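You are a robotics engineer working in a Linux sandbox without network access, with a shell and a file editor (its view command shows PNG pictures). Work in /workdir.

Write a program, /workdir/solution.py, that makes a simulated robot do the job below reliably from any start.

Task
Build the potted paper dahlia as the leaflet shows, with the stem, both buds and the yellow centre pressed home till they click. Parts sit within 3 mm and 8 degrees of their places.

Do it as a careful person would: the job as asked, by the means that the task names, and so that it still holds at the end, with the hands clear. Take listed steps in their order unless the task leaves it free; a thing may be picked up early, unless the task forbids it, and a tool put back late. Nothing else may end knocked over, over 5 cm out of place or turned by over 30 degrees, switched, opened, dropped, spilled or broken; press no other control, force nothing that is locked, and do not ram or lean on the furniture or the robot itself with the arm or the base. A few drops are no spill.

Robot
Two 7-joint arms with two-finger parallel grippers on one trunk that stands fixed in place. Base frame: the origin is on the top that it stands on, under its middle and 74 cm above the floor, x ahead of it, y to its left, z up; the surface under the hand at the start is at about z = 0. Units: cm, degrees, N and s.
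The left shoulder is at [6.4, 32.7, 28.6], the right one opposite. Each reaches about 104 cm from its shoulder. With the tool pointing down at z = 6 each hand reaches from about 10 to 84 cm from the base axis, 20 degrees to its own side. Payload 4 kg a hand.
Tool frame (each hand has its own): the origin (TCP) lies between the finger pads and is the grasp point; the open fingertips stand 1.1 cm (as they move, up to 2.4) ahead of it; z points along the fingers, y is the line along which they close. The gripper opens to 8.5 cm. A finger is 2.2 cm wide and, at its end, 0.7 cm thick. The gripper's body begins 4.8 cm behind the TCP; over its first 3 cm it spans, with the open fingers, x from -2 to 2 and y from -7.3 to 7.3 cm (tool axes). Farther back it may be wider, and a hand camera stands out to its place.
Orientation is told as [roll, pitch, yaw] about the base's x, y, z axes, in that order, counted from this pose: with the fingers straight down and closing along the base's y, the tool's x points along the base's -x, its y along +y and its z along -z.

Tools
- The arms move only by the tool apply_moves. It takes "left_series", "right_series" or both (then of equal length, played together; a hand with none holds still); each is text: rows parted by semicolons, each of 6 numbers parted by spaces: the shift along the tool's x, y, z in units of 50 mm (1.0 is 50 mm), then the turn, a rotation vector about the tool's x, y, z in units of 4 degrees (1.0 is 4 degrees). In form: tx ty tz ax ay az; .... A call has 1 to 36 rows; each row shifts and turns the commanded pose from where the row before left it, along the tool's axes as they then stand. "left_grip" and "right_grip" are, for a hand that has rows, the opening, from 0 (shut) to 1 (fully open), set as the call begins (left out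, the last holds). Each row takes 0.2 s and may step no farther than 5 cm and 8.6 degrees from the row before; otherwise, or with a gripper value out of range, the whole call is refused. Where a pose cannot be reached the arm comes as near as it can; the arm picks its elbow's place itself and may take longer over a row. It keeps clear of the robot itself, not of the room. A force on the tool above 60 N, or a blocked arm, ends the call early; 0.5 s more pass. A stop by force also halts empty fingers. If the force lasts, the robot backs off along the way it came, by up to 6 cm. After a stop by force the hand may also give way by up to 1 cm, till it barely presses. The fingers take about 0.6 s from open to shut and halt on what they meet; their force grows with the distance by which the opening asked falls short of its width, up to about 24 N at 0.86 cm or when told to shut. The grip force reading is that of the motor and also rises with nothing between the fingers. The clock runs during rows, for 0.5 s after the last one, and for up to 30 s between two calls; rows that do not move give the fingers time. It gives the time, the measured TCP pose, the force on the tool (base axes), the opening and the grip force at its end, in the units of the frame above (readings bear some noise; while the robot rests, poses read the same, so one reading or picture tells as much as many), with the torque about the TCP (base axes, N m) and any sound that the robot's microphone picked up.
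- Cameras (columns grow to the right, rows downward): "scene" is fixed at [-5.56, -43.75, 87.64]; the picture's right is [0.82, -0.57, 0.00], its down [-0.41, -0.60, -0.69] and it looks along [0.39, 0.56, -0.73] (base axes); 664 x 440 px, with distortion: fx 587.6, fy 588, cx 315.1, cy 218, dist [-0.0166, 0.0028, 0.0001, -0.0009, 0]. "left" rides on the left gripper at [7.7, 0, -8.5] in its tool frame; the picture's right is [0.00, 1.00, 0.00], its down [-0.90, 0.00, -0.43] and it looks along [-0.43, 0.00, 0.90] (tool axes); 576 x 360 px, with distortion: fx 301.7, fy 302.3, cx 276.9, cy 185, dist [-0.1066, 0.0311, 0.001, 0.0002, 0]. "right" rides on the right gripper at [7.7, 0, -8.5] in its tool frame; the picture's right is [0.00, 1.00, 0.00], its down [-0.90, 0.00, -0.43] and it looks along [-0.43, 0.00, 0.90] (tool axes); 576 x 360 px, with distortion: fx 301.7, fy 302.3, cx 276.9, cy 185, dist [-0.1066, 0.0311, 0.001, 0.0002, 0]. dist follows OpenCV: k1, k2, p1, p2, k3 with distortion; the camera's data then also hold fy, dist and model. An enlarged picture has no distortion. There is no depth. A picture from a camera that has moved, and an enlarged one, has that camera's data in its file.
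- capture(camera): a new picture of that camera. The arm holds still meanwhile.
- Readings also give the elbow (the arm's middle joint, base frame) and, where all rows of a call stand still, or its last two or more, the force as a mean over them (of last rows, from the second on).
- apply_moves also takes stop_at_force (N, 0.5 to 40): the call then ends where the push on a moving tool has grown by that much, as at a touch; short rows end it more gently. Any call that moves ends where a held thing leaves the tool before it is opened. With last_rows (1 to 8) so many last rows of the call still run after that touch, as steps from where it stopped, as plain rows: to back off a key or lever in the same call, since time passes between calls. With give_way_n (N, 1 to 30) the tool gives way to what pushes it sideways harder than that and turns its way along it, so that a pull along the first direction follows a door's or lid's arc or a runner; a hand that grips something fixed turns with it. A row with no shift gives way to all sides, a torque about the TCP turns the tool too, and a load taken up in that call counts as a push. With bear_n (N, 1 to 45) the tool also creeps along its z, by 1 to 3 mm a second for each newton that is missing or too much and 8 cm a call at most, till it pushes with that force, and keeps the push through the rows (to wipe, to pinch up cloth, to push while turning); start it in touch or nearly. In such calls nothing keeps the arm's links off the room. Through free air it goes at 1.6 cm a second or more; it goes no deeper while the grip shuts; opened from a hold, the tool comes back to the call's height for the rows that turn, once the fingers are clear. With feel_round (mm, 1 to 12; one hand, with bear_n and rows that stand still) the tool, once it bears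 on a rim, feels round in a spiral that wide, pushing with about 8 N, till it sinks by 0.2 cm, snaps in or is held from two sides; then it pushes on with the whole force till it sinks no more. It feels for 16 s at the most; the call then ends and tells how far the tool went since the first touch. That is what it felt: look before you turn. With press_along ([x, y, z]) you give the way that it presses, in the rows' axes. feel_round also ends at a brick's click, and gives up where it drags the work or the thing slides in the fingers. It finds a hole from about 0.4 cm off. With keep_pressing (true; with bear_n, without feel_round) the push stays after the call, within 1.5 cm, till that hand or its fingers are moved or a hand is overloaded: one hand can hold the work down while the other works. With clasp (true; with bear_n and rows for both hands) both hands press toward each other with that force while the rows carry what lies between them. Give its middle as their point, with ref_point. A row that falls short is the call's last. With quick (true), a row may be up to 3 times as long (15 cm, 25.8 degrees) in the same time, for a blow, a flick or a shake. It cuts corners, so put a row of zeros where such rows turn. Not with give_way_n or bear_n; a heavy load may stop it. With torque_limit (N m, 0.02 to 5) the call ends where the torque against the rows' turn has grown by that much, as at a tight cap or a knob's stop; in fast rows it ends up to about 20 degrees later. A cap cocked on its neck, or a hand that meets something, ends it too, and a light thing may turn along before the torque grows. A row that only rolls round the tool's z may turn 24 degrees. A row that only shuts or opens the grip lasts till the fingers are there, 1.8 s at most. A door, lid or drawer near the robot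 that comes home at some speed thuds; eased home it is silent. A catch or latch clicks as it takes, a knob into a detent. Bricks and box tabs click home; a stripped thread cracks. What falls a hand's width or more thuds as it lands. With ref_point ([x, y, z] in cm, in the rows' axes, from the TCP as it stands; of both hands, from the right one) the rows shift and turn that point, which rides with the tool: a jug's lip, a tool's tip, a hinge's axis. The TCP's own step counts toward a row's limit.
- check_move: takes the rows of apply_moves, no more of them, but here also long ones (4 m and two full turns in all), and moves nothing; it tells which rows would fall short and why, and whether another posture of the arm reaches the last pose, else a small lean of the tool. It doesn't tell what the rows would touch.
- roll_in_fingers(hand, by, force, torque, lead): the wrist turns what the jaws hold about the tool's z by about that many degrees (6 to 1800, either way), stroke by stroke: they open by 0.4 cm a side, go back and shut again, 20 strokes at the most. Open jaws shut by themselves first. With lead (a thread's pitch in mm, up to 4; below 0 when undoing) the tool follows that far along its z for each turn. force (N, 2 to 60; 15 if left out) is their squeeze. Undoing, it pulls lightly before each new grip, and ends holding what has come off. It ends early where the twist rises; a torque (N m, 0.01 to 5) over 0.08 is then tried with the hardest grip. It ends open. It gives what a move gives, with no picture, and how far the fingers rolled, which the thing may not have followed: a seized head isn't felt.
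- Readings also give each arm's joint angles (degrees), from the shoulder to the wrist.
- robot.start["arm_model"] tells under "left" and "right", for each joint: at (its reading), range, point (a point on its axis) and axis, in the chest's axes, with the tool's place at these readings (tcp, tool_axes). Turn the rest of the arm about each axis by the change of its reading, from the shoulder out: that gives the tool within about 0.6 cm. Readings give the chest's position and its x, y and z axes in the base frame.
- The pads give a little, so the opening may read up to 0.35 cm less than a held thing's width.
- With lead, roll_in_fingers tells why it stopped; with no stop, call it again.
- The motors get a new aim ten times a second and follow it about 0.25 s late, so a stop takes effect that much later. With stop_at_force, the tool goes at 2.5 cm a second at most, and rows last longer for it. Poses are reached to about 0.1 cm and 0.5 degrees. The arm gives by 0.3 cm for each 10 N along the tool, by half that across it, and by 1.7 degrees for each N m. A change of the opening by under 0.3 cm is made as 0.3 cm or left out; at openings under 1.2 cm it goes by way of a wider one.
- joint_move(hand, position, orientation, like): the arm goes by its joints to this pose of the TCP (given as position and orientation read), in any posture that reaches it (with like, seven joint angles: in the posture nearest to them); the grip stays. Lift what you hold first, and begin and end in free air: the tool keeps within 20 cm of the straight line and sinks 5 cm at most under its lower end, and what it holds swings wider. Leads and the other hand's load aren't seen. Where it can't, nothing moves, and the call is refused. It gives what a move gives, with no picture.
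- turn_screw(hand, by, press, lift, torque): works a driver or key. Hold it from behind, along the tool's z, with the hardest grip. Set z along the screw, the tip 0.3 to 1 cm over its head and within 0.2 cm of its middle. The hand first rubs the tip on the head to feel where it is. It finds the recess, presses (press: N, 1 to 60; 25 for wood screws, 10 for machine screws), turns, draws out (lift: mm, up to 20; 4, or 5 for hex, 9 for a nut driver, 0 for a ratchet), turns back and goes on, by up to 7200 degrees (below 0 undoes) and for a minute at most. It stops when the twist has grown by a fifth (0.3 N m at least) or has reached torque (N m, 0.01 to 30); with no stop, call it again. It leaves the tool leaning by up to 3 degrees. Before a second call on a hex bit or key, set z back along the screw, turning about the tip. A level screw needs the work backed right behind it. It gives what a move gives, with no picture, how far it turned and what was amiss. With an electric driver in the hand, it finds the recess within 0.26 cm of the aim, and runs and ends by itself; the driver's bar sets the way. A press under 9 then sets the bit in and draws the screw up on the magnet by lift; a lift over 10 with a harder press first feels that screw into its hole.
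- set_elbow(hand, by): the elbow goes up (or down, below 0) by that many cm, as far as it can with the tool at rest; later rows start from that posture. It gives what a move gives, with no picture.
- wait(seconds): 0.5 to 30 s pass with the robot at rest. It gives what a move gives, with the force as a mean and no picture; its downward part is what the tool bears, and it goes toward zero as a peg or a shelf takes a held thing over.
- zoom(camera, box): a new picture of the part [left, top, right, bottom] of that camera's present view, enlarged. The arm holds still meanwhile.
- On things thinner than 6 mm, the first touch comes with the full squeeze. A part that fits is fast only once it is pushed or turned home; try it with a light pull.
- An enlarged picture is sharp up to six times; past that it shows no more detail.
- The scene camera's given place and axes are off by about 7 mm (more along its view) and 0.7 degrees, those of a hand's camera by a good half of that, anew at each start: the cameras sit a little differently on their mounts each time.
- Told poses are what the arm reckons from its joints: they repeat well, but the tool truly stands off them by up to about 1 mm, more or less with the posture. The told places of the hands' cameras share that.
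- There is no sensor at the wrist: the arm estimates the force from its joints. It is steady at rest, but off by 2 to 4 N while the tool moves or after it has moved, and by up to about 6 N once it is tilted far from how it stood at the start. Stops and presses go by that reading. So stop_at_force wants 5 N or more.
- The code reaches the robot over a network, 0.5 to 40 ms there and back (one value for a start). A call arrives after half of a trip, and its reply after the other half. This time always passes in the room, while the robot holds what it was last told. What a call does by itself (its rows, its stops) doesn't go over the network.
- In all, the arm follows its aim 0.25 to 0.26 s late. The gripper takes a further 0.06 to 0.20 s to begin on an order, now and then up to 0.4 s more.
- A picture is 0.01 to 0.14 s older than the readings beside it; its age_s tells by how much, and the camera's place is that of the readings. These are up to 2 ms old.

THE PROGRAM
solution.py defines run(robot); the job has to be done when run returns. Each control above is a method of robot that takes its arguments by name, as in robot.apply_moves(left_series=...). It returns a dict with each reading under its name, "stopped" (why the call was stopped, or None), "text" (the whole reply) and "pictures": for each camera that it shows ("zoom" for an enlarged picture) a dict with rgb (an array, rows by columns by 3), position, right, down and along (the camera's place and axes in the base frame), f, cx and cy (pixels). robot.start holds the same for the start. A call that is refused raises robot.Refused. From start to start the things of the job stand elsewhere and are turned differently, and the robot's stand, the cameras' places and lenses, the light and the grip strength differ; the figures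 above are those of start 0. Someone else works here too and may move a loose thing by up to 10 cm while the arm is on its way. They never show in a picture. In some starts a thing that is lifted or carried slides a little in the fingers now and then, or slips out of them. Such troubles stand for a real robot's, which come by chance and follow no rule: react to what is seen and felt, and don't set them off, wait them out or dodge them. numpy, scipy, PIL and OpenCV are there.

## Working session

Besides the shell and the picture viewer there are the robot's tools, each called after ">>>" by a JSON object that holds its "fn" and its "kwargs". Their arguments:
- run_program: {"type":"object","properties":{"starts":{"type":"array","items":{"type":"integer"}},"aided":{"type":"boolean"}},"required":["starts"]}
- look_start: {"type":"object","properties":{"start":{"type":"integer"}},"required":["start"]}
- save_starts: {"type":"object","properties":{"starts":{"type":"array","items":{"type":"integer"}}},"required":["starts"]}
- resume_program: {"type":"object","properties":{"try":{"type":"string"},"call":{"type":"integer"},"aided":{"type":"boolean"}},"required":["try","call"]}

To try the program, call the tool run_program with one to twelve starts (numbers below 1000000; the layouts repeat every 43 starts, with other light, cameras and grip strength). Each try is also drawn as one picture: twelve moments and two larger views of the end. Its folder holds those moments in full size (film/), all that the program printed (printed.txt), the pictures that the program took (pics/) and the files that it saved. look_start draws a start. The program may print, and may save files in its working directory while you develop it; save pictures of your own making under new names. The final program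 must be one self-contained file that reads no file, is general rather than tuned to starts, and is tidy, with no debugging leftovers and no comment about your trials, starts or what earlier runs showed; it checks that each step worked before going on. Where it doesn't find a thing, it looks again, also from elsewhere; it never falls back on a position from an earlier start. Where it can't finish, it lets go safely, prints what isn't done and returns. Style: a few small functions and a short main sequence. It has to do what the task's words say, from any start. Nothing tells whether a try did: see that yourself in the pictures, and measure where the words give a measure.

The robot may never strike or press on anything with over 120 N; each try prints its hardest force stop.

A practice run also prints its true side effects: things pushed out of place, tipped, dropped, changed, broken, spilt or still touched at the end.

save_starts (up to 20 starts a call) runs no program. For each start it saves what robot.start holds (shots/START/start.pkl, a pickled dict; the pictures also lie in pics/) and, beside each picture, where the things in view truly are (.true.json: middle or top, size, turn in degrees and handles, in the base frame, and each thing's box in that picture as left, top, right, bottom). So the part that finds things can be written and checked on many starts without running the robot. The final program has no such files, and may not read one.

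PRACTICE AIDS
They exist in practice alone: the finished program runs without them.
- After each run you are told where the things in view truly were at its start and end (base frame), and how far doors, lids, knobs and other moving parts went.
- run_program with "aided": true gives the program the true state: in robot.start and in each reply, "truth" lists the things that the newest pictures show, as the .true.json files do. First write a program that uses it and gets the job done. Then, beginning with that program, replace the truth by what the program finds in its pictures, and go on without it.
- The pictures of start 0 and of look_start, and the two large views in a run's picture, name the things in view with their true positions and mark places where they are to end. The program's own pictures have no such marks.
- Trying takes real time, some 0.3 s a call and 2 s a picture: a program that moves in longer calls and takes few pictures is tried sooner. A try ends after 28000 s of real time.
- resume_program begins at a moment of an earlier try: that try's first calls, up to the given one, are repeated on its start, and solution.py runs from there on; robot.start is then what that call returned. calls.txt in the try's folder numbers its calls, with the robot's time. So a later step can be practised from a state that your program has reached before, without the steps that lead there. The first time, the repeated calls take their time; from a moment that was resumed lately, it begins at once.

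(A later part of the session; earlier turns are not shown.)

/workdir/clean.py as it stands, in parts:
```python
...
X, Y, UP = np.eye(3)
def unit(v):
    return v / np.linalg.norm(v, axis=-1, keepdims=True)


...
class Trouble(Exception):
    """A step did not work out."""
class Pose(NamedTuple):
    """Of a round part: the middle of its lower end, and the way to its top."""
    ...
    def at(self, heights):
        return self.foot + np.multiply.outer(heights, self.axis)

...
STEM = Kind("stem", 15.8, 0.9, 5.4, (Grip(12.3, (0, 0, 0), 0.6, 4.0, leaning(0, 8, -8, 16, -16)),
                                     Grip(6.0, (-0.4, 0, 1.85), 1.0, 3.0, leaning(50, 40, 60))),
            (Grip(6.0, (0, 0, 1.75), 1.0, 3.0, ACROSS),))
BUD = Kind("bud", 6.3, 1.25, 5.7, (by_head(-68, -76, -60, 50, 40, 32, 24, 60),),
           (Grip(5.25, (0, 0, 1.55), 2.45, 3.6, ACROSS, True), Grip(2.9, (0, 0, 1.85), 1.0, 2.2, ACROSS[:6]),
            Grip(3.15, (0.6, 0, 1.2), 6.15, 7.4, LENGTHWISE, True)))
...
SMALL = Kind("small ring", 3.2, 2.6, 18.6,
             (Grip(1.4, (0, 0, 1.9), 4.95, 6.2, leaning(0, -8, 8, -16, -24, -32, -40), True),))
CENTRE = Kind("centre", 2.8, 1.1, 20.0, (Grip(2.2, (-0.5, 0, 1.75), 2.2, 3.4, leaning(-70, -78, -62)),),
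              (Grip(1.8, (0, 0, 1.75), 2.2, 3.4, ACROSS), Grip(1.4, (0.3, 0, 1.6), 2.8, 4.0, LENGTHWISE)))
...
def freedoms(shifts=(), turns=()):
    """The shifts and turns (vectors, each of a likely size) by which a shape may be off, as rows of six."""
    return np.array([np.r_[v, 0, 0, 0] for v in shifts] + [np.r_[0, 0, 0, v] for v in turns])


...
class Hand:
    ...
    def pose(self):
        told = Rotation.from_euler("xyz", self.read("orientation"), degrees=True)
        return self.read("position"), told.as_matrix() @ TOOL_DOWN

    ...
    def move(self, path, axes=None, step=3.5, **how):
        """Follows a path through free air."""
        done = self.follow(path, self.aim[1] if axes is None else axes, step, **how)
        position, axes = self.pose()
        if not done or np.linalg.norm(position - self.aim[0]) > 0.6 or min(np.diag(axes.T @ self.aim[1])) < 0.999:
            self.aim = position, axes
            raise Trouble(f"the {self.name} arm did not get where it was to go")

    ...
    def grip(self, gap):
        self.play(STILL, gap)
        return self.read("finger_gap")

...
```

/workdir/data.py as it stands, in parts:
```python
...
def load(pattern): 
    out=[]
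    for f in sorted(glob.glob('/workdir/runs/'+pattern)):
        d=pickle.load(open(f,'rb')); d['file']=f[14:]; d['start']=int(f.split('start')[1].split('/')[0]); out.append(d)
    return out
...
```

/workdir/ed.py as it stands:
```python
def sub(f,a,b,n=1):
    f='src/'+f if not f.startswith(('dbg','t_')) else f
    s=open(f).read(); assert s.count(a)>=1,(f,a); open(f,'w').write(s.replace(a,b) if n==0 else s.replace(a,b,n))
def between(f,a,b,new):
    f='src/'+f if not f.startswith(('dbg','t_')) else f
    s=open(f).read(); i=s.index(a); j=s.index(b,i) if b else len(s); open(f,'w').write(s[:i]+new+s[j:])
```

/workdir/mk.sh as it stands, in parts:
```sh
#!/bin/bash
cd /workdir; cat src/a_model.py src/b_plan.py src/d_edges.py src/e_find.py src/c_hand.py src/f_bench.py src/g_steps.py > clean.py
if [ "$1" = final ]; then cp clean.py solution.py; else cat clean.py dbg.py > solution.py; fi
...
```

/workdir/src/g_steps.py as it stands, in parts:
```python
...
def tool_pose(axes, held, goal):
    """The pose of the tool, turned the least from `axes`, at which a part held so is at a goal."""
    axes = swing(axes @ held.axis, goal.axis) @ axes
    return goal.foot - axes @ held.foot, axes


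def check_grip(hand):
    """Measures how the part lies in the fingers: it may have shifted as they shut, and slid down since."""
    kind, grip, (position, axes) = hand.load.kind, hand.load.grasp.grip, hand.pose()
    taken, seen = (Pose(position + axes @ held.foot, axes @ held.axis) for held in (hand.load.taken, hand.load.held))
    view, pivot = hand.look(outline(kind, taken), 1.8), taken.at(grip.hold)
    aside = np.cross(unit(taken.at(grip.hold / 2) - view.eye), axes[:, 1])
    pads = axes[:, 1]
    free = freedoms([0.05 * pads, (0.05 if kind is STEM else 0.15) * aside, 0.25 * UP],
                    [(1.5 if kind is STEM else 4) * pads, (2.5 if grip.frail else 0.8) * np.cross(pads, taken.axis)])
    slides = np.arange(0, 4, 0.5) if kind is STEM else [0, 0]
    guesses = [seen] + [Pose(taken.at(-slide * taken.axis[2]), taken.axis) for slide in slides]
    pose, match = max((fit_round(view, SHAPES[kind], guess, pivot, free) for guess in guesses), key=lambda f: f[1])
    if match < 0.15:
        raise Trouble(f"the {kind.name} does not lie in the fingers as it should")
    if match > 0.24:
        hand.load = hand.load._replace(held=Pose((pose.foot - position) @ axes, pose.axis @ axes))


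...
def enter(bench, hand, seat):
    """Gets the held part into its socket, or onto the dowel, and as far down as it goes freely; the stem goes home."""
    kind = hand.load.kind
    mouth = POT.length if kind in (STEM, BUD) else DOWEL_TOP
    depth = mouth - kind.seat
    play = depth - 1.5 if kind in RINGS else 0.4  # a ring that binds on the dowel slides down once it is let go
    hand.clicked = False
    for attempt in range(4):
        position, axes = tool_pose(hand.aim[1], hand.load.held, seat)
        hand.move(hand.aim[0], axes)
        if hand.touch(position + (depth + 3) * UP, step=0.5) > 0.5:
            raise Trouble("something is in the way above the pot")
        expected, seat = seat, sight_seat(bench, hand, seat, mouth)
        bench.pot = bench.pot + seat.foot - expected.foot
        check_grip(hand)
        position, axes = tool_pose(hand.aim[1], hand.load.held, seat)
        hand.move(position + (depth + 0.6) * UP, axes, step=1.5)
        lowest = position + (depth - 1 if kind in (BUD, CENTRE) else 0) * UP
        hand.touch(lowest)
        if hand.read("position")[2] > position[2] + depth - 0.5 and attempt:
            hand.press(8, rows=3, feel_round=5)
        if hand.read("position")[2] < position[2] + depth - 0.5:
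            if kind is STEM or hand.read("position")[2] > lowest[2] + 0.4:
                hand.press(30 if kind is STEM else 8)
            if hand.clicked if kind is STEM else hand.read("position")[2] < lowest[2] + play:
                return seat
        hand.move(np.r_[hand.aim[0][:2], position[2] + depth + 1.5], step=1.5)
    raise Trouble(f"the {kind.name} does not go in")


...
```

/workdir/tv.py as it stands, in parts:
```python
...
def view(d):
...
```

View /workdir/pics/m1.png

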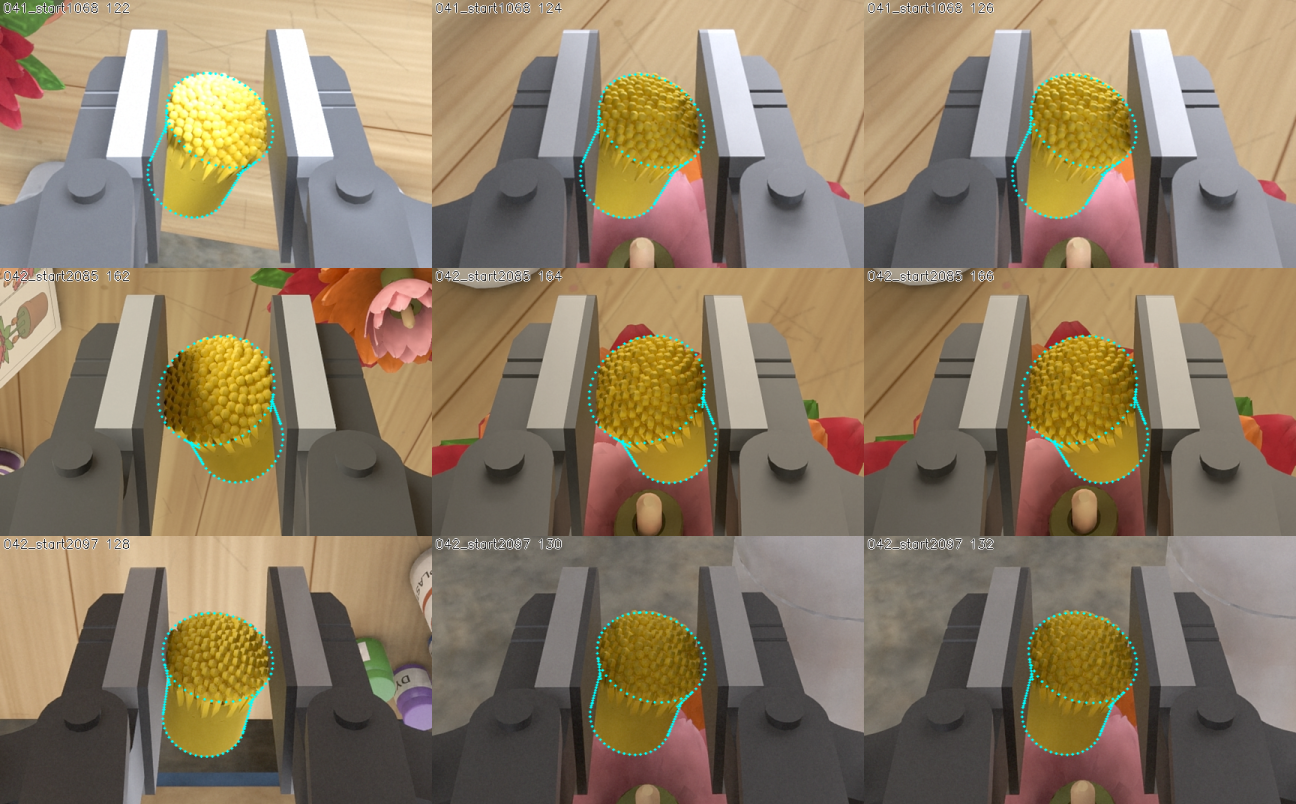

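```bash
cd /workdir && python - <<'E'
from ed import *
sub('g_steps.py','''    aside = np.cross(unit(taken.at(grip.hold / 2) - view.eye), axes[:, 1])
    pads = axes[:, 1]
    free = freedoms([0.05 * pads, (0.05 if kind is STEM else 0.15) * aside, 0.25 * UP],
                    [(1.5 if kind is STEM else 4) * pads, (2.5 if grip.frail else 0.8) * np.cross(pads, taken.axis)])
''','''    pads, cocked = axes[:, 1], {CENTRE: 7, BUD: 2.5, SMALL: 2.5}.get(kind, 0.8)
    aside = np.cross(unit(taken.at(grip.hold / 2) - view.eye), pads)
    free = freedoms([0.05 * pads, (0.05 if kind is STEM else 0.15) * aside, 0.25 * UP],
                    [(1.5 if kind is STEM else 4) * pads, cocked * np.cross(pads, taken.axis)])
''')
sub('g_steps.py','''    if match < 0.15:
        raise Trouble(f"the {kind.name} does not lie in the fingers as it should")
    if match > 0.24:
        hand.load = hand.load._replace(held=Pose((pose.foot - position) @ axes, pose.axis @ axes))
''','''    if match < (0.18 if kind is STEM else 0.25):
        raise Trouble(f"the {kind.name} does not lie in the fingers as it should")
    hand.load = hand.load._replace(held=Pose((pose.foot - position) @ axes, pose.axis @ axes))
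''')
sub('g_steps.py','''    for attempt in range(4):
        position, axes = tool_pose(hand.aim[1], hand.load.held, seat)
        hand.move(hand.aim[0], axes)''','''    for attempt, nudge in enumerate((0, 0, 0.2, -0.2)):
        position, axes = tool_pose(hand.aim[1], hand.load.held, seat)
        hand.move(hand.aim[0], axes)''')
sub('g_steps.py','''        hand.move(position + (depth + 0.6) * UP, axes, step=1.5)
''','''        position += nudge * np.cross(axes[:, 1], UP)  # along the line of sight, places are the least sure
        hand.move(position + (depth + 0.6) * UP, axes, step=1.5)
''')
sub('g_steps.py','''depth - 0.5 and attempt:''','''depth - 0.5 and attempt and kind is not BUD:''')
E
./mk.sh; for s in 1 6 22; do echo == $s; grep -E "EXP|TAKE|TROUBLE|shut gap|PUT DOWN|fallen|carried|grip v" runs/050_start$s/log.txt | sed -n '/EXP dropped/,$p' | sed 's/  */ /g' | cut -c1-150; done
```

```text
1240 clean.py
== 1
[202 404] EXP dropped leaf ring off 6.8 h 4.2
[202 404] TROUBLE build_in dropped on purpose
[209 427] fallen v66 leaf ring q 0.00 mid (37.87 2.02 1.35) tilt 171 az 78 ERR (0.27 -0.58 0.65) tilt 180 yaw 145.0
[220 448] fallen v73 leaf ring q 0.00 mid (37.81 2.49 1.27) tilt 173 az 66 ERR (0.21 -0.11 0.57) tilt 180 yaw 145.0
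[221 448] fallen v74 leaf ring q 0.00 mid (33.40 -1.51 18.63) tilt 137 az 45 ERR (-4.20 -4.11 17.93) tilt 180 yaw 145.0
[232 492] fallen v79 leaf ring q 0.00 mid (37.93 2.03 0.82) tilt 173 az 111 ERR (0.33 -0.57 0.12) tilt 180 yaw 145.0
[238 506] fallen v82 leaf ring q 0.00 mid (37.88 2.52 0.83) tilt 176 az 79 ERR (0.28 -0.08 0.13) tilt 180 yaw 145.0
[244 527] fallen v85 leaf ring q 0.00 mid (37.65 2.77 0.64) tilt 179 az -42 ERR (0.05 0.17 -0.06) tilt 180 yaw 145.0
[245 527] fallen v86 leaf ring q 0.00 mid (32.21 4.13 0.84) tilt 127 az -71 ERR (-5.39 1.53 0.14) tilt 180 yaw 145.0
[246 527] fallen v87 leaf ring q 0.00 mid (36.66 -1.54 0.97) tilt 119 az -34 ERR (-0.94 -4.14 0.27) tilt 180 yaw 145.0
[249 536] fallen v89 leaf ring q 0.00 mid (38.11 2.42 0.64) tilt 177 az 105 ERR (0.51 -0.18 -0.06) tilt 180 yaw 145.0
[252 546] fallen v91 leaf ring q 0.00 mid (37.61 2.25 0.58) tilt 176 az -52 ERR (0.01 -0.35 -0.12) tilt 180 yaw 145.0
[256 566] fallen v93 leaf ring q 0.54 mid (37.85 2.31 0.35) tilt 178 az 104 ERR (0.25 -0.29 -0.35) tilt 180 yaw 145.0
[256 566] TAKE leaf ring 1 cost 10.1 width 1.8 lean 156 (37.9 2.6 3.3)
[267 598] TROUBLE take the fingers missed the leaf ring
[275 614] fallen v98 leaf ring q 0.00 mid (38.04 1.96 0.83) tilt 174 az 88 ERR (0.34 -0.54 0.13) tilt 180 yaw 146.0
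[285 633] fallen v105 leaf ring q 0.00 mid (37.98 2.36 0.89) tilt 174 az 61 ERR (0.28 -0.14 0.19) tilt 180 yaw 146.0
[296 676] fallen v110 leaf ring q 0.00 mid (38.09 1.93 0.85) tilt 174 az 87 ERR (0.39 -0.57 0.15) tilt 180 yaw 146.0
[302 690] fallen v113 leaf ring q 0.00 mid (38.04 2.40 0.83) tilt 175 az 83 ERR (0.34 -0.10 0.13) tilt 180 yaw 146.0
[308 711] fallen v116 leaf ring q 0.00 mid (37.85 2.89 0.87) tilt 178 az -75 ERR (0.15 0.39 0.17) tilt 180 yaw 146.0
[309 711] fallen v117 leaf ring q 0.00 mid (37.10 -1.48 0.98) tilt 119 az -32 ERR (-0.60 -3.98 0.28) tilt 180 yaw 146.0
[312 718] fallen v119 leaf ring q 0.00 mid (38.27 2.36 0.60) tilt 176 az 120 ERR (0.57 -0.14 -0.10) tilt 180 yaw 146.0
[315 729] fallen v121 leaf ring q 0.00 mid (37.65 2.22 0.68) tilt 176 az -53 ERR (-0.05 -0.28 -0.02) tilt 180 yaw 146.0
[319 748] fallen v123 leaf ring q 0.53 mid (37.96 2.21 0.30) tilt 178 az 103 ERR (0.26 -0.29 -0.40) tilt 180 yaw 146.0
[319 748] TAKE leaf ring 1 cost 10.5 width 1.8 lean 148 (38.2 2.8 3.1)
[330 780] TROUBLE take the fingers missed the leaf ring
[338 795] fallen v128 leaf ring q 0.00 mid (38.12 1.51 0.97) tilt 172 az 64 ERR (0.32 -0.49 0.27) tilt 180 yaw 150.0
[348 814] fallen v135 leaf ring q 0.00 mid (38.04 1.90 1.23) tilt 171 az 67 ERR (0.24 -0.10 0.53) tilt 180 yaw 150.0
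[359 856] fallen v140 leaf ring q 0.00 mid (38.12 1.51 0.87) tilt 173 az 85 ERR (0.32 -0.49 0.17) tilt 180 yaw 150.0
[365 870] fallen v143 leaf ring q 0.00 mid (38.04 1.91 0.77) tilt 175 az 62 ERR (0.24 -0.09 0.07) tilt 180 yaw 150.0
[371 891] fallen v146 leaf ring q 0.00 mid (37.95 2.28 0.63) tilt 179 az -69 ERR (0.15 0.28 -0.07) tilt 180 yaw 150.0
[374 896] fallen v148 leaf ring q 0.00 mid (38.33 1.91 0.60) tilt 177 az 102 ERR (0.53 -0.09 -0.10) tilt 180 yaw 150.0
[375 896] fallen v149 leaf ring q 0.00 mid (38.43 8.15 10.25) tilt 153 az -174 ERR (0.63 6.15 9.55) tilt 180 yaw 150.0
[378 909] fallen v151 leaf ring q 0.46 mid (37.86 1.68 0.52) tilt 177 az -50 ERR (0.06 -0.32 -0.18) tilt 180 yaw 150.0
[378 909] TAKE leaf ring 1 cost 16.9 width 1.8 lean 140 (37.9 2.5 3.3)
[392 949] carried cost 4.4 (29.4 33.6 9.1)
[392 949] PUT DOWN leaf ring (30.5 31.7 8.5)
[402 964] fallen v156 leaf ring q 0.61 mid (25.08 36.17 0.30) tilt 3 az -74 ERR (-0.02 -0.43 -0.40) tilt 0 yaw 68.0
[402 964] TAKE leaf ring -1 cost 2.3 width 1.8 lean -16 (25.0 36.4 2.7)
[416 994] grip v159 leaf ring q 0.35 F 30.1 gap 1.76 at (-0.45 0.01 1.46) lean (-17.2 0.2) tilt 2 TRUE (-0.48 0.27 2.43) tilt 0 err (-0.17 -0.27 -0.34
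[418 1000] carried cost 0.0 (28.8 -5.4 17.3)
[427 1007] grip v162 leaf ring q 0.41 F 30.9 gap 1.76 at (-0.44 0.01 1.45) lean (-17.6 0.3) tilt 0 TRUE (-0.54 0.28 2.44) tilt 1 err (-0.10 -0.28 -0.3
[433 1026] EXP RESULT leaf ring True
[433 1026] TAKE large ring 1 cost 1.2 width 1.8 lean -16 (22.0 -36.3 3.3)
[447 1054] grip v165 large ring q 0.43 F 31.1 gap 1.8 at (-0.59 0.01 1.57) lean (-17.0 0.2) tilt 1 TRUE (-0.67 -0.03 1.80) tilt 0 err (0.07 0.04 -0.18
[449 1058] carried cost 0.0 (28.7 -5.4 18.9)
[458 1066] grip v168 large ring q 0.44 F 30.7 gap 1.8 at (-0.55 0.01 1.53) lean (-17.7 0.2) tilt 1 TRUE (-0.62 -0.05 1.79) tilt 1 err (0.06 0.05 -0.21
[464 1082] EXP RESULT large ring True
[464 1082] TAKE medium ring -1 cost 0.2 width 1.8 lean -0 (39.2 18.0 3.3)
[478 1111] grip v171 medium ring q 0.42 F 30.8 gap 1.8 at (-0.07 0.01 2.00) lean (-1.0 -0.0) tilt 1 TRUE (-0.07 0.15 1.85) tilt 0 err (0.01 -0.14 -0.0
[480 1115] carried cost 0.0 (28.8 -5.4 20.6)
[483 1118] EXP dropped medium ring off 2.1 h 7.7
[483 1118] TROUBLE build_in dropped on purpose
[497 1148] fallen v177 medium ring q 0.47 mid (28.27 -8.40 19.63) tilt 37 az 59 ERR (-0.13 0.00 -0.57) tilt 36 yaw -11.0
[499 1153] TAKE medium ring 1 cost 5.0 width 1.8 lean -32 (27.9 -8.9 21.4)
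[512 1178] grip v181 medium ring q 0.43 F 27.9 gap 1.68 at (-0.33 0.00 1.39) lean (-35.6 0.0) tilt 40 TRUE (-0.66 -0.09 1.61) tilt 38 err (0.44 0.09 -
[514 1184] carried cost 0.0 (29.2 -5.1 19.9)
[523 1193] grip v184 medium ring q 0.44 F 27.2 gap 1.64 at (-0.49 0.01 1.57) lean (-36.2 0.0) tilt 0 TRUE (-0.84 -0.09 1.86) tilt 0 err (0.47 0.10 -0.
[530 1210] EXP RESULT medium ring True
[530 1210] TAKE small ring -1 cost 0.0 width 4.95 lean -0 (15.4 6.6 3.3)
[544 1238] grip v187 small ring q 0.42 F 12.1 gap 4.68 at (0.04 0.07 1.83) lean (1.5 -2.7) tilt 3 TRUE (-0.07 0.08 1.74) tilt 2 err (0.11 -0.02 -0.11)
[546 1242] carried cost 0.0 (28.8 -5.5 21.8)
[549 1245] EXP dropped small ring off 11.1 h 3.6
[549 1245] TROUBLE build_in dropped on purpose
[555 1258] fallen v189 small ring q -3.12 mid (61.22 9.86 1.74) tilt 48 az 16 ERR (27.52 30.16 0.04) tilt 47 yaw 94.0
[556 1258] fallen v190 small ring q -2.83 mid (63.79 20.43 1.74) tilt 48 az 16 ERR (30.09 40.73 0.04) tilt 47 yaw 94.0
[564 1276] fallen v194 small ring q 0.42 mid (33.79 -20.15 1.74) tilt 48 az 123 ERR (0.09 0.15 0.04) tilt 47 yaw 94.0
[566 1281] TAKE small ring -1 cost 6.0 width 4.95 lean -24 (34.1 -20.7 3.3)
[579 1305] grip v198 small ring q 0.40 F 10.6 gap 4.68 at (0.16 0.02 1.86) lean (-24.0 1.3) tilt 47 TRUE (0.16 -0.02 1.79) tilt 45 err (0.08 0.05 -0.1
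[581 1315] carried cost 0.0 (29.2 -6.3 21.6)
[590 1324] grip v201 small ring q 0.42 F 10.6 gap 4.68 at (0.48 0.01 1.52) lean (-23.1 1.4) tilt 1 TRUE (0.37 0.03 1.56) tilt 6 err (0.19 -0.01 -0.22)
[597 1339] EXP RESULT small ring True
== 6
[203 390] EXP dropped large ring off 7.5 h 5.9
[203 390] TROUBLE build_in dropped on purpose
[218 420] fallen v68 large ring q 0.53 mid (22.63 -7.83 2.26) tilt 17 az 150 ERR (0.23 0.27 0.76) tilt 13 yaw -87.0
[220 425] TROUBLE build_in no hand can bring the large ring to its place
[232 454] fallen v76 large ring q 0.53 mid (22.63 -7.79 2.21) tilt 16 az 151 ERR (0.23 0.31 0.71) tilt 13 yaw -87.0
[234 459] TROUBLE build_in no hand can bring the large ring to its place
[246 488] fallen v84 large ring q 0.53 mid (22.81 -7.66 3.03) tilt 17 az 143 ERR (0.41 0.44 1.53) tilt 13 yaw -87.0
[248 493] TAKE large ring -1 cost 15.0 width 1.8 lean -40 (22.6 -7.4 5.0)
[260 524] grip v88 large ring q 0.38 F 37.8 gap 1.8 at (-0.41 -0.00 1.26) lean (-36.9 0.1) tilt 12 TRUE (-0.75 0.03 1.78) tilt 6 err (0.31 -0.03 -0.48
[262 539] carried cost 0.0 (34.9 -4.4 18.4)
[271 549] grip v91 large ring q 0.43 F 37.8 gap 1.8 at (-0.38 -0.01 1.20) lean (-31.1 0.1) tilt 6 TRUE (-0.86 0.16 1.77) tilt 8 err (0.46 -0.16 -0.53)
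[279 570] EXP RESULT large ring True
[279 570] TAKE medium ring 1 cost 0.1 width 1.8 lean -0 (12.7 -4.4 3.3)
[293 599] grip v94 medium ring q 0.39 F 37.9 gap 1.75 at (-0.08 0.00 1.98) lean (-0.3 0.4) tilt 1 TRUE (0.06 -0.01 1.80) tilt 0 err (-0.15 0.01 -0.02)
[295 608] carried cost 0.0 (34.7 -3.8 20.6)
[298 611] EXP dropped medium ring off 10.7 h 4.8
[298 611] TROUBLE build_in dropped on purpose
[304 634] fallen v96 medium ring q 0.00 mid (32.36 5.96 -0.01) tilt 171 az 114 ERR (0.16 -0.74 -1.61) tilt 0 yaw 115.0
[313 651] fallen v101 medium ring q 0.00 mid (32.36 6.41 0.23) tilt 171 az 120 ERR (0.16 -0.29 -1.37) tilt 0 yaw 115.0
[324 690] fallen v106 medium ring q 0.00 mid (32.35 5.94 0.14) tilt 171 az 112 ERR (0.15 -0.76 -1.46) tilt 0 yaw 115.0
[330 704] fallen v109 medium ring q 0.00 mid (32.36 6.44 0.31) tilt 171 az 125 ERR (0.16 -0.26 -1.29) tilt 0 yaw 115.0
[337 724] fallen v113 medium ring q 0.50 mid (32.29 7.12 1.64) tilt 2 az 82 ERR (0.09 0.42 0.04) tilt 0 yaw 115.0
[337 724] TAKE medium ring 1 cost 10.4 width 1.8 lean -40 (32.5 7.9 3.3)
[350 757] grip v116 medium ring q 0.45 F 35.3 gap 1.8 at (-0.24 -0.00 1.48) lean (-39.4 -0.0) tilt 1 TRUE (-0.57 0.09 1.73) tilt 0 err (0.46 -0.09 -0.
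[352 763] carried cost 0.0 (35.1 -3.2 19.9)
[361 772] grip v119 medium ring q 0.43 F 34.4 gap 1.8 at (-0.24 -0.00 1.47) lean (-38.5 -0.0) tilt 1 TRUE (-0.60 -0.03 1.69) tilt 1 err (0.49 0.03 -0.
[368 790] EXP RESULT medium ring True
[368 790] TAKE small ring 1 cost 0.0 width 4.95 lean -0 (48.0 9.1 3.3)
[381 816] grip v122 small ring q 0.37 F 14.0 gap 4.85 at (0.03 0.07 1.87) lean (0.9 -0.9) tilt 1 TRUE (0.03 0.04 1.67) tilt 0 err (-0.01 0.03 0.00)
[383 820] carried cost 0.0 (34.6 -4.1 21.9)
[386 823] EXP dropped small ring off 2.1 h 10.0
[386 823] TROUBLE build_in dropped on purpose
[392 846] fallen v124 small ring q -1.39 mid (39.31 -4.57 1.74) tilt 48 az 86 ERR (2.51 -0.57 -18.76) tilt 32 yaw -124.0
[393 846] fallen v125 small ring q -1.39 mid (39.32 -4.63 1.74) tilt 48 az 86 ERR (2.52 -0.63 -18.76) tilt 32 yaw -124.0
[394 846] fallen v126 small ring q -2.73 mid (60.30 15.32 1.74) tilt 48 az 3 ERR (23.50 19.32 -18.76) tilt 32 yaw -124.0
[395 846] fallen v127 small ring q -2.93 mid (58.30 4.94 1.74) tilt 48 az 11 ERR (21.50 8.94 -18.76) tilt 32 yaw -124.0
[399 859] fallen v130 small ring q -0.02 mid (61.00 57.98 1.74) tilt 48 az -147 ERR (24.20 61.98 -18.76) tilt 32 yaw -124.0
[403 869] fallen v132 small ring q -0.06 mid (40.06 -7.00 1.74) tilt 48 az -35 ERR (3.26 -3.00 -18.76) tilt 32 yaw -124.0
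[404 869] fallen v133 small ring q -0.05 mid (39.88 -6.84 1.74) tilt 48 az -53 ERR (3.08 -2.84 -18.76) tilt 32 yaw -124.0
[405 869] fallen v134 small ring q -0.14 mid (39.95 -7.30 1.74) tilt 48 az -52 ERR (3.15 -3.30 -18.76) tilt 32 yaw -124.0
[406 869] fallen v135 small ring q -0.42 mid (39.64 -7.82 1.74) tilt 48 az -69 ERR (2.84 -3.82 -18.76) tilt 32 yaw -124.0
[407 869] fallen v136 small ring q -0.42 mid (39.87 -6.58 1.74) tilt 48 az -53 ERR (3.07 -2.58 -18.76) tilt 32 yaw -124.0
[408 869] fallen v137 small ring q -2.77 mid (57.01 2.77 1.74) tilt 48 az -3 ERR (20.21 6.77 -18.76) tilt 32 yaw -124.0
[409 869] fallen v138 small ring q -0.02 mid (40.02 -6.95 1.74) tilt 48 az -35 ERR (3.22 -2.95 -18.76) tilt 32 yaw -124.0
[420 918] fallen v143 small ring q -1.43 mid (39.35 -4.80 1.74) tilt 48 az 86 ERR (2.55 -0.80 -18.76) tilt 32 yaw -124.0
[421 918] fallen v144 small ring q -1.41 mid (39.36 -4.85 1.74) tilt 48 az 86 ERR (2.56 -0.85 -18.76) tilt 32 yaw -124.0
[424 925] fallen v146 small ring q -0.06 mid (61.07 58.05 1.74) tilt 48 az -147 ERR (24.27 62.05 -18.76) tilt 32 yaw -124.0
[428 935] fallen v148 small ring q -0.03 mid (40.02 -6.96 1.74) tilt 48 az -35 ERR (3.22 -2.96 -18.76) tilt 32 yaw -124.0
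[429 935] fallen v149 small ring q 0.08 mid (39.99 -6.85 1.74) tilt 48 az -37 ERR (3.19 -2.85 -18.76) tilt 32 yaw -124.0
[430 935] fallen v150 small ring q -0.19 mid (39.87 -7.36 1.74) tilt 48 az -52 ERR (3.07 -3.36 -18.76) tilt 32 yaw -124.0
[431 935] fallen v151 small ring q -0.45 mid (39.82 -6.46 1.74) tilt 48 az -53 ERR (3.02 -2.46 -18.76) tilt 32 yaw -124.0
[432 935] fallen v152 small ring q -0.36 mid (39.63 -7.75 1.74) tilt 48 az -68 ERR (2.83 -3.75 -18.76) tilt 32 yaw -124.0
[433 935] fallen v153 small ring q -0.13 mid (39.87 -6.80 1.74) tilt 48 az -52 ERR (3.07 -2.80 -18.76) tilt 32 yaw -124.0
[440 964] fallen v157 small ring q -1.13 mid (39.19 -28.92 1.74) tilt 48 az 91 ERR (2.39 -24.92 -18.76) tilt 32 yaw -124.0
[441 964] fallen v158 small ring q -1.14 mid (39.22 -28.96 1.74) tilt 48 az 91 ERR (2.42 -24.96 -18.76) tilt 32 yaw -124.0
[442 964] fallen v159 small ring q -1.17 mid (39.23 -28.98 1.74) tilt 48 az 91 ERR (2.43 -24.98 -18.76) tilt 32 yaw -124.0
[443 964] fallen v160 small ring q -1.13 mid (39.22 -28.89 1.74) tilt 48 az 91 ERR (2.42 -24.89 -18.76) tilt 32 yaw -124.0
[444 964] fallen v161 small ring q -1.15 mid (39.20 -28.87 1.74) tilt 48 az 91 ERR (2.40 -24.87 -18.76) tilt 32 yaw -124.0
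[447 978] fallen v163 small ring q -0.05 mid (30.68 -17.76 1.74) tilt 48 az -120 ERR (-6.12 -13.76 -18.76) tilt 32 yaw -124.0
[448 978] fallen v164 small ring q -0.06 mid (30.66 -17.75 1.74) tilt 48 az -120 ERR (-6.14 -13.75 -18.76) tilt 32 yaw -124.0
[449 978] fallen v165 small ring q -0.01 mid (30.70 -17.73 1.74) tilt 48 az -120 ERR (-6.10 -13.73 -18.76) tilt 32 yaw -124.0
[450 978] fallen v166 small ring q -0.07 mid (30.57 -17.78 1.74) tilt 48 az -120 ERR (-6.23 -13.78 -18.76) tilt 32 yaw -124.0
[451 978] fallen v167 small ring q 0.43 mid (37.59 -3.00 22.18) tilt 32 az 156 ERR (0.79 1.00 1.68) tilt 32 yaw -124.0
[451 978] TAKE small ring -1 cost 3.9 width 4.95 lean -16 (37.9 -3.5 23.8)
[460 1013] TROUBLE take something is in the way of the fingers at the small ring
[466 1030] fallen v171 small ring q -1.42 mid (39.29 -4.64 1.74) tilt 48 az 89 ERR (2.49 -0.54 -18.86) tilt 33 yaw -125.0
[467 1030] fallen v172 small ring q -1.38 mid (39.30 -4.69 1.74) tilt 48 az 89 ERR (2.50 -0.59 -18.86) tilt 33 yaw -125.0
[471 1038] fallen v175 small ring q -0.01 mid (61.00 57.95 1.74) tilt 48 az -147 ERR (24.20 62.05 -18.86) tilt 33 yaw -125.0
[476 1050] fallen v177 small ring q 0.01 mid (40.01 -7.06 1.74) tilt 48 az -35 ERR (3.21 -2.96 -18.86) tilt 33 yaw -125.0
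[477 1050] fallen v178 small ring q 0.06 mid (39.86 -7.01 1.74) tilt 48 az -52 ERR (3.06 -2.91 -18.86) tilt 33 yaw -125.0
[478 1050] fallen v179 small ring q -0.22 mid (39.84 -7.52 1.74) tilt 48 az -52 ERR (3.04 -3.42 -18.86) tilt 33 yaw -125.0
[479 1050] fallen v180 small ring q -0.53 mid (39.80 -6.53 1.74) tilt 48 az -54 ERR (3.00 -2.43 -18.86) tilt 33 yaw -125.0
[480 1050] fallen v181 small ring q -0.35 mid (39.62 -7.87 1.74) tilt 48 az -68 ERR (2.82 -3.77 -18.86) tilt 33 yaw -125.0
[481 1050] fallen v182 small ring q 0.03 mid (40.00 -7.04 1.74) tilt 47 az -35 ERR (3.20 -2.94 -18.86) tilt 33 yaw -125.0
[482 1050] fallen v183 small ring q -2.79 mid (56.99 2.96 1.74) tilt 48 az -3 ERR (20.19 7.06 -18.86) tilt 33 yaw -125.0
[483 1050] fallen v184 small ring q -0.60 mid (39.79 -6.47 1.74) tilt 48 az -54 ERR (2.99 -2.37 -18.86) tilt 33 yaw -125.0
[494 1098] fallen v189 small ring q -1.44 mid (39.32 -4.78 1.74) tilt 48 az 86 ERR (2.52 -0.68 -18.86) tilt 33 yaw -125.0
[495 1098] fallen v190 small ring q -1.42 mid (39.35 -4.84 1.74) tilt 48 az 86 ERR (2.55 -0.74 -18.86) tilt 33 yaw -125.0
[496 1098] fallen v191 small ring q -2.89 mid (58.33 5.01 1.74) tilt 48 az 11 ERR (21.53 9.11 -18.86) tilt 33 yaw -125.0
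[497 1098] fallen v192 small ring q -2.48 mid (60.81 15.70 1.74) tilt 48 az -0 ERR (24.01 19.80 -18.86) tilt 33 yaw -125.0
[500 1108] fallen v194 small ring q -0.05 mid (60.97 57.96 1.74) tilt 48 az -146 ERR (24.17 62.06 -18.86) tilt 33 yaw -125.0
[504 1118] fallen v196 small ring q -0.05 mid (40.05 -7.10 1.74) tilt 48 az -35 ERR (3.25 -3.00 -18.86) tilt 33 yaw -125.0
[505 1118] fallen v197 small ring q 0.00 mid (40.04 -7.03 1.74) tilt 48 az -35 ERR (3.24 -2.93 -18.86) tilt 33 yaw -125.0
[506 1118] fallen v198 small ring q -0.21 mid (39.85 -7.49 1.74) tilt 48 az -53 ERR (3.05 -3.39 -18.86) tilt 33 yaw -125.0
[507 1118] fallen v199 small ring q -0.49 mid (39.81 -6.51 1.74) tilt 48 az -54 ERR (3.01 -2.41 -18.86) tilt 33 yaw -125.0
[508 1118] fallen v200 small ring q -0.34 mid (39.63 -7.87 1.74) tilt 48 az -68 ERR (2.83 -3.77 -18.86) tilt 33 yaw -125.0
[509 1118] fallen v201 small ring q -0.01 mid (40.03 -7.07 1.74) tilt 48 az -35 ERR (3.23 -2.97 -18.86) tilt 33 yaw -125.0
[510 1118] fallen v202 small ring q -0.57 mid (39.79 -6.46 1.74) tilt 48 az -54 ERR (2.99 -2.36 -18.86) tilt 33 yaw -125.0
[511 1118] fallen v203 small ring q -2.80 mid (57.04 2.90 1.74) tilt 48 az -3 ERR (20.24 7.00 -18.86) tilt 33 yaw -125.0
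[518 1148] fallen v207 small ring q -1.13 mid (39.22 -28.98 1.74) tilt 48 az 90 ERR (2.42 -24.88 -18.86) tilt 33 yaw -125.0
[519 1148] fallen v208 small ring q -1.12 mid (39.21 -29.00 1.74) tilt 48 az 91 ERR (2.41 -24.90 -18.86) tilt 33 yaw -125.0
[520 1148] fallen v209 small ring q -1.16 mid (39.23 -29.02 1.74) tilt 48 az 91 ERR (2.43 -24.92 -18.86) tilt 33 yaw -125.0
[521 1148] fallen v210 small ring q -1.14 mid (39.20 -28.93 1.74) tilt 48 az 91 ERR (2.40 -24.83 -18.86) tilt 33 yaw -125.0
[522 1148] fallen v211 small ring q -1.10 mid (39.20 -28.93 1.74) tilt 48 az 91 ERR (2.40 -24.83 -18.86) tilt 33 yaw -125.0
[525 1161] fallen v213 small ring q 0.49 mid (37.29 -3.58 21.27) tilt 33 az 159 ERR (0.49 0.52 0.67) tilt 33 yaw -125.0
[525 1161] TAKE small ring -1 cost 5.2 width 4.95 lean -24 (37.4 -3.8 23.0)
[539 1194] grip v216 small ring q 0.42 F 9.0 gap 4.75 at (0.25 0.04 1.77) lean (-26.9 -1.4) tilt 36 TRUE (0.07 0.06 1.91) tilt 33 err (0.27 -0.02 -0.3
[541 1202] carried cost 0.0 (34.7 -5.1 21.5)
[550 1212] grip v219 small ring q 0.39 F 9.0 gap 4.75 at (0.31 0.04 1.69) lean (-27.5 -1.5) tilt 1 TRUE (0.00 0.09 1.93) tilt 3 err (0.39 -0.06 -0.42)
[557 1228] EXP RESULT small ring True
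== 22
[244 521] EXP dropped leaf ring off 4.8 h 5.5
[244 521] TROUBLE build_in dropped on purpose
[260 553] fallen v95 leaf ring q 0.00 mid (36.86 -7.10 0.74) tilt 168 az -59 ERR (0.36 0.20 0.04) tilt 0 yaw 167.0
[276 606] fallen v102 leaf ring q 0.47 mid (36.82 -7.27 0.36) tilt 11 az 162 ERR (0.32 0.03 -0.34) tilt 0 yaw 167.0
[276 606] TROUBLE build_in no hand can bring the leaf ring to its place
[289 640] fallen v110 leaf ring q 0.00 mid (36.86 -7.04 0.91) tilt 168 az -66 ERR (0.36 0.26 0.21) tilt 0 yaw 167.0
[305 692] fallen v117 leaf ring q 0.00 mid (36.85 -7.07 0.83) tilt 168 az -71 ERR (0.35 0.23 0.13) tilt 0 yaw 167.0
[311 713] fallen v120 leaf ring q 0.49 mid (36.96 -6.85 0.50) tilt 4 az 101 ERR (0.46 0.45 -0.20) tilt 0 yaw 167.0
[311 713] TAKE leaf ring -1 cost 9.9 width 1.8 lean -24 (37.1 -7.2 2.9)
[325 747] grip v123 leaf ring q 0.42 F 36.5 gap 1.8 at (-0.54 0.00 1.73) lean (-26.1 -0.2) tilt 0 TRUE (-0.58 -0.31 2.45) tilt 0 err (-0.25 0.31 -0.14
[327 752] carried cost 0.0 (27.5 -0.3 17.6)
[336 760] grip v126 leaf ring q 0.41 F 35.6 gap 1.8 at (-0.54 0.00 1.73) lean (-25.8 -0.2) tilt 0 TRUE (-0.66 -0.16 2.48) tilt 0 err (-0.16 0.17 -0.17
[342 778] EXP RESULT leaf ring True
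[342 778] TAKE large ring 1 cost 0.2 width 1.8 lean -0 (28.0 -20.4 3.2)
[346 798] TROUBLE take the large ring is no longer where it was
[364 839] TAKE large ring 1 cost 1.2 width 1.8 lean -16 (29.0 -28.8 3.3)
[377 866] grip v138 large ring q 0.47 F 35.5 gap 1.77 at (-0.63 0.01 1.47) lean (-17.7 -0.0) tilt 2 TRUE (-0.78 0.06 1.76) tilt 0 err (0.13 -0.05 -0.2
[379 870] carried cost 0.0 (27.3 -0.1 18.8)
[382 873] EXP dropped large ring off 6.0 h 5.1
[382 873] TROUBLE build_in dropped on purpose
[388 886] fallen v140 large ring q 0.00 mid (27.65 12.71 1.41) tilt 175 az -67 ERR (0.05 -0.29 0.11) tilt 179 yaw 178.0
[389 886] fallen v141 large ring q 0.00 mid (29.82 8.89 0.18) tilt 146 az 159 ERR (2.22 -4.11 -1.12) tilt 179 yaw 178.0
[408 941] fallen v151 large ring q 0.00 mid (27.64 12.70 1.52) tilt 175 az -62 ERR (0.04 -0.30 0.22) tilt 179 yaw 178.0
[409 941] fallen v152 large ring q 0.00 mid (29.92 8.79 0.88) tilt 142 az 159 ERR (2.32 -4.21 -0.42) tilt 179 yaw 178.0
[421 976] fallen v158 large ring q 0.54 mid (27.82 13.52 1.27) tilt 175 az -93 ERR (0.22 0.52 -0.03) tilt 179 yaw 178.0
[421 976] TAKE large ring 1 cost 14.7 width 1.8 lean 140 (28.2 14.0 4.8)
[435 1017] carried cost 4.4 (30.3 -23.9 8.2)
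[435 1017] PUT DOWN large ring (32.4 -24.0 7.6)
[450 1042] fallen v165 large ring q 0.53 mid (27.37 -22.91 1.83) tilt 4 az 111 ERR (-0.03 0.39 0.53) tilt 0 yaw 48.0
[450 1042] TAKE large ring 1 cost 2.4 width 1.8 lean 16 (27.6 -23.1 3.8)
[464 1071] grip v168 large ring q 0.49 F 35.9 gap 1.77 at (0.52 -0.00 1.75) lean (11.3 -1.0) tilt 0 TRUE (0.44 0.09 1.88) tilt 0 err (0.09 -0.09 -0.08
[466 1088] carried cost 0.0 (27.4 -0.2 19.0)
[475 1095] grip v171 large ring q 0.46 F 35.9 gap 1.77 at (0.50 0.00 1.79) lean (11.2 -1.0) tilt 0 TRUE (0.41 0.11 1.88) tilt 0 err (0.11 -0.11 -0.04)
[481 1111] EXP RESULT large ring True
[481 1111] TAKE medium ring -1 cost 0.2 width 1.8 lean -0 (37.6 24.9 3.3)
[495 1156] grip v174 medium ring q 0.33 F 32.9 gap 1.64 at (-0.02 0.01 1.98) lean (-1.0 0.5) tilt 1 TRUE (-0.17 0.05 1.76) tilt 0 err (0.15 -0.04 0.02
[497 1164] carried cost 0.0 (27.4 -0.0 20.6)
[500 1167] EXP dropped medium ring off 0.3 h 5.2
[500 1167] TROUBLE build_in dropped on purpose
[506 1181] fallen v176 medium ring q 0.61 mid (27.08 3.45 19.77) tilt 28 az -86 ERR (-0.12 -0.15 0.17) tilt 23 yaw -61.0
[516 1202] TAKE medium ring 1 cost 1.3 width 1.8 lean -16 (27.0 4.5 21.3)
[529 1234] grip v184 medium ring q 0.40 F 34.3 gap 1.67 at (-0.47 0.01 1.63) lean (-22.2 0.7) tilt 29 TRUE (-0.67 0.03 1.69) tilt 28 err (0.28 -0.02 -
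[531 1247] carried cost 0.0 (27.6 0.1 20.3)
[540 1257] grip v187 medium ring q 0.42 F 34.4 gap 1.67 at (-0.41 0.01 1.56) lean (-23.1 0.9) tilt 1 TRUE (-0.69 0.07 1.66) tilt 1 err (0.36 -0.06 -0.
[547 1279] EXP RESULT medium ring True
[547 1279] TAKE small ring -1 cost 0.1 width 4.95 lean -0 (18.6 15.3 3.3)
[561 1306] grip v190 small ring q 0.40 F 13.9 gap 4.8 at (0.04 0.04 1.79) lean (1.5 -1.2) tilt 2 TRUE (-0.13 -0.03 1.74) tilt 0 err (0.17 0.07 -0.15)
[563 1310] carried cost 0.0 (27.3 -0.2 21.8)
[566 1312] EXP dropped small ring off 1.5 h 6.8
[566 1312] TROUBLE build_in dropped on purpose
[572 1326] fallen v192 small ring q -1.56 mid (24.58 -4.42 1.74) tilt 48 az -156 ERR (-3.82 -2.42 -18.76) tilt 26 yaw -24.0
[573 1326] fallen v193 small ring q 0.00 mid (28.06 -1.56 18.88) tilt 156 az -59 ERR (-0.34 0.44 -1.62) tilt 26 yaw -24.0
[574 1326] fallen v194 small ring q 0.46 mid (28.46 -2.18 20.63) tilt 24 az 121 ERR (0.06 -0.18 0.13) tilt 26 yaw -24.0
[583 1350] TAKE small ring -1 cost 7.6 width 4.95 lean -24 (28.4 -2.1 22.3)
[596 1374] grip v201 small ring q 0.45 F 15.8 gap 4.8 at (0.15 0.00 1.69) lean (-26.2 0.3) tilt 29 TRUE (0.03 -0.01 1.84) tilt 26 err (0.21 0.01 -0.33
[598 1385] carried cost 0.0 (27.5 -1.0 21.5)
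[607 1396] grip v204 small ring q 0.41 F 15.8 gap 4.8 at (0.16 0.00 1.68) lean (-27.1 -0.2) tilt 1 TRUE (-0.04 0.01 1.78) tilt 3 err (0.29 -0.01 -0.27
[612 1407] EXP RESULT small ring True
```

```bash
cd /workdir && for r in runs/0[2-4][0-9]_*; do case $r in runs/049*) continue;; esac; grep -H -E "left the tool|thud|does not lie" $r/log.txt 2>/dev/null | sed 's/runs.//; s/.log.txt//; s/  */ /g' | cut -c1-200; done | grep -E "^04[128]|^03[5-9]" | head -80
```

```text
038_start69:[298 590] left {} (47.14 33.45 16.53) F (0 1 -2) gap 0.0 heard None | stopped in row 4 (left hand): the held thing left the tool
039_start1:[169 413] right {} (16.20 7.24 26.12) F (-0 1 0) gap 5.28 heard thud | None
039_start11:[262 554] right {} (22.67 17.93 25.38) F (0 0 -0) gap 5.32 heard thud | None
039_start11:[309 657] right {} (22.99 13.38 16.77) F (0 -0 0) gap 5.32 heard thud | None
039_start11:[356 758] right {} (22.69 15.12 28.26) F (-0 -0 -1) gap 5.39 heard thud | None
039_start2:[ 68 115] right {'stop_at_force': 6} (48.99 -12.65 4.07) F (0 -0 2) gap 0.0 heard None | stopped in row 7 (right hand): the held thing left the tool
039_start2:[226 407] right {} (42.34 21.43 17.95) F (1 2 1) gap 5.42 heard thud | None
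039_start2:[269 509] right {} (39.39 22.11 16.85) F (0 2 -0) gap 5.39 heard thud | None
039_start20:[143 302] right {} (49.60 -6.06 31.34) F (1 -1 0) gap 5.53 heard thud | None
039_start3:[ 59 115] right {} (42.52 -44.38 41.42) F (0 0 -1) gap 1.19 heard thud | None
039_start3:[143 307] left {} (18.03 -23.23 30.22) F (-0 0 -4) gap 5.39 heard thud | None
039_start4:[ 82 137] right {} (38.69 -15.92 33.51) F (-0 1 -2) gap 1.19 heard thud | None
039_start4:[171 343] right {} (38.32 19.25 26.95) F (0 2 -2) gap 5.57 heard thud | None
039_start41:[188 360] right {} (22.52 20.67 25.08) F (-1 -1 1) gap 5.52 heard thud | None
039_start41:[231 464] right {} (21.41 20.83 22.98) F (0 -1 -1) gap 5.36 heard thud | None
039_start41:[270 557] right {} (21.32 20.07 17.27) F (-1 -0 1) gap 5.61 heard thud | None
039_start6:[ 79 143] right {} (47.40 -16.30 34.16) F (3 0 0) gap 1.2 heard thud | None
039_start6:[161 319] left {} (47.93 9.11 22.38) F (-0 -0 1) gap 5.53 heard thud | None
039_start7:[ 59 116] left {} (30.28 -14.07 38.86) F (-0 1 -1) gap 1.2 heard thud | None
039_start7:[112 224] left {} (22.46 -21.99 7.04) F (-0 1 -2) gap 0.0 heard None | stopped in row 1 (left hand): the held thing left the tool
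039_start7:[426 803] right {} (25.73 -43.68 9.32) F (-2 -2 -0) gap 0.0 heard None | stopped in row 1 (right hand): the held thing left the tool
039_start8:[ 40 94] left {} (45.07 5.83 39.45) F (-2 1 -2) gap 1.19 heard thud | None
039_start8:[103 257] right {} (25.80 10.49 20.55) F (1 0 0) gap 5.63 heard thud | None
041_start1036:[297 573] right {} (23.42 7.47 29.64) F (1 0 -2) gap 0.14 heard thud | stopped in row 4 (right hand): the held thing left the tool
041_start1048:[268 523] right {} (49.61 -9.44 3.37) F (0 1 1) gap 4.67 heard None | stopped in row 1 (right hand): the held thing left the tool
041_start1068:[ 58 89] right {} (54.57 -22.57 6.59) F (1 0 -0) gap 0.0 heard None | stopped in row 3 (right hand): the held thing left the tool
041_start1072:[219 426] right {} (12.25 12.99 3.27) F (-1 0 2) gap 4.67 heard None | stopped in row 1 (right hand): the held thing left the tool
042_start2065:[267 531] right {} (28.73 -5.40 30.48) F (-1 0 -0) gap 0.0 heard None | stopped in row 3 (right hand): the held thing left the tool
042_start2097:[280 471] right {} (33.12 11.29 39.00) F (-1 0 0) gap 4.39 heard thud | stopped (right hand): the held thing left the tool
042_start2097:[321 540] TROUBLE check_grip the small ring does not lie in the fingers as it should
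042_start2103:[249 462] right {} (17.35 14.75 3.38) F (0 -2 1) gap 4.67 heard None | stopped in row 1 (right hand): the held thing left the tool
048_start3036:[247 481] right {} (36.17 2.77 29.55) F (0 -1 -2) gap 0.0 heard thud | stopped in row 4 (right hand): the held thing left the tool
```

```bash
cd /workdir && cat > t36.py <<'E'
import re,glob,numpy as np
for run in sorted(glob.glob('runs/04[128]_*'))+sorted(glob.glob('runs/050_*')):
    prev=None; out=[]
    for l in open(run+'/log.txt'):
        if 'TAKE' in l: prev=None; k=re.search(r'TAKE ([a-z ]+) -?1',l)[1]; t0=float(l[5:9])
        m=re.search(r'grip v(\d+) ([a-z ]+) q (\S+) F (\S+) gap (\S+) at \((\S+) (\S+) (\S+)\) lean \((\S+) (\S+)\)',l)
        if m:
            p=np.array([float(m[i]) for i in (6,7,8)])
            if prev is not None and np.linalg.norm(p-prev)>0.22: out.append(f'{m[2]} slid {np.round(p-prev,2)}')
            if prev is None and m[2]=='stem' and abs(p[2])>.3 and abs(p[2]-1.85)>.3: out.append(f'stem first {p}')
            prev=p
        if 'left the tool' in l: out.append(f'{k} LEFT at z {re.search(r"[(]\S+ \S+ (\S+)[)]",l)[1]}')
        if 'does not lie' in l: out.append(k+' not lie')
    if out: print(run[5:],'; '.join(out))
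E
python t36.py 2>&1 | head -60
```

```text
041_start1032 bud slid [-0.18  0.01  0.2 ]
041_start1036 medium ring LEFT at z 29.64
041_start1040 centre slid [-0.17  0.    0.16]
041_start1048 small ring LEFT at z 3.37
041_start1060 bud slid [-0.23 -0.02  0.06]
041_start1068 centre LEFT at z 6.59; stem first [ 0.01 -0.01  0.36]
041_start1072 small ring LEFT at z 3.27
041_start1073 bud slid [ 0.21 -0.01  0.1 ]; centre slid [-0.22  0.    0.16]
042_start2065 bud slid [-0.21 -0.02  0.07]; medium ring LEFT at z 30.48
042_start2077 stem first [ 0.2  -0.01  1.46]
042_start2085 bud slid [-0.18 -0.02  0.18]; small ring slid [-0.21  0.03 -0.3 ]; small ring slid [-0.21  0.02 -0.07]
042_start2097 small ring LEFT at z 39.00; small ring not lie
042_start2101 centre slid [-0.13  0.04 -0.24]
042_start2103 small ring LEFT at z 3.38
048_start3028 centre slid [-0.28  0.01  0.17]
048_start3036 medium ring LEFT at z 29.55
048_start3040 bud slid [-0.23  0.    0.18]
050_start1 bud slid [-0.2   0.01  0.11]; leaf ring LEFT at z 3.95; medium ring slid [-0.16  0.01  0.18]; small ring slid [ 0.32 -0.01 -0.34]
050_start26 bud slid [-0.25  0.03  0.02]; leaf ring LEFT at z 6.34; leaf ring LEFT at z 4.02; leaf ring LEFT at z 39.01; medium ring LEFT at z 30.14; medium ring LEFT at z 5.16; medium ring LEFT at z 7.66
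050_start4 large ring LEFT at z 8.28
```

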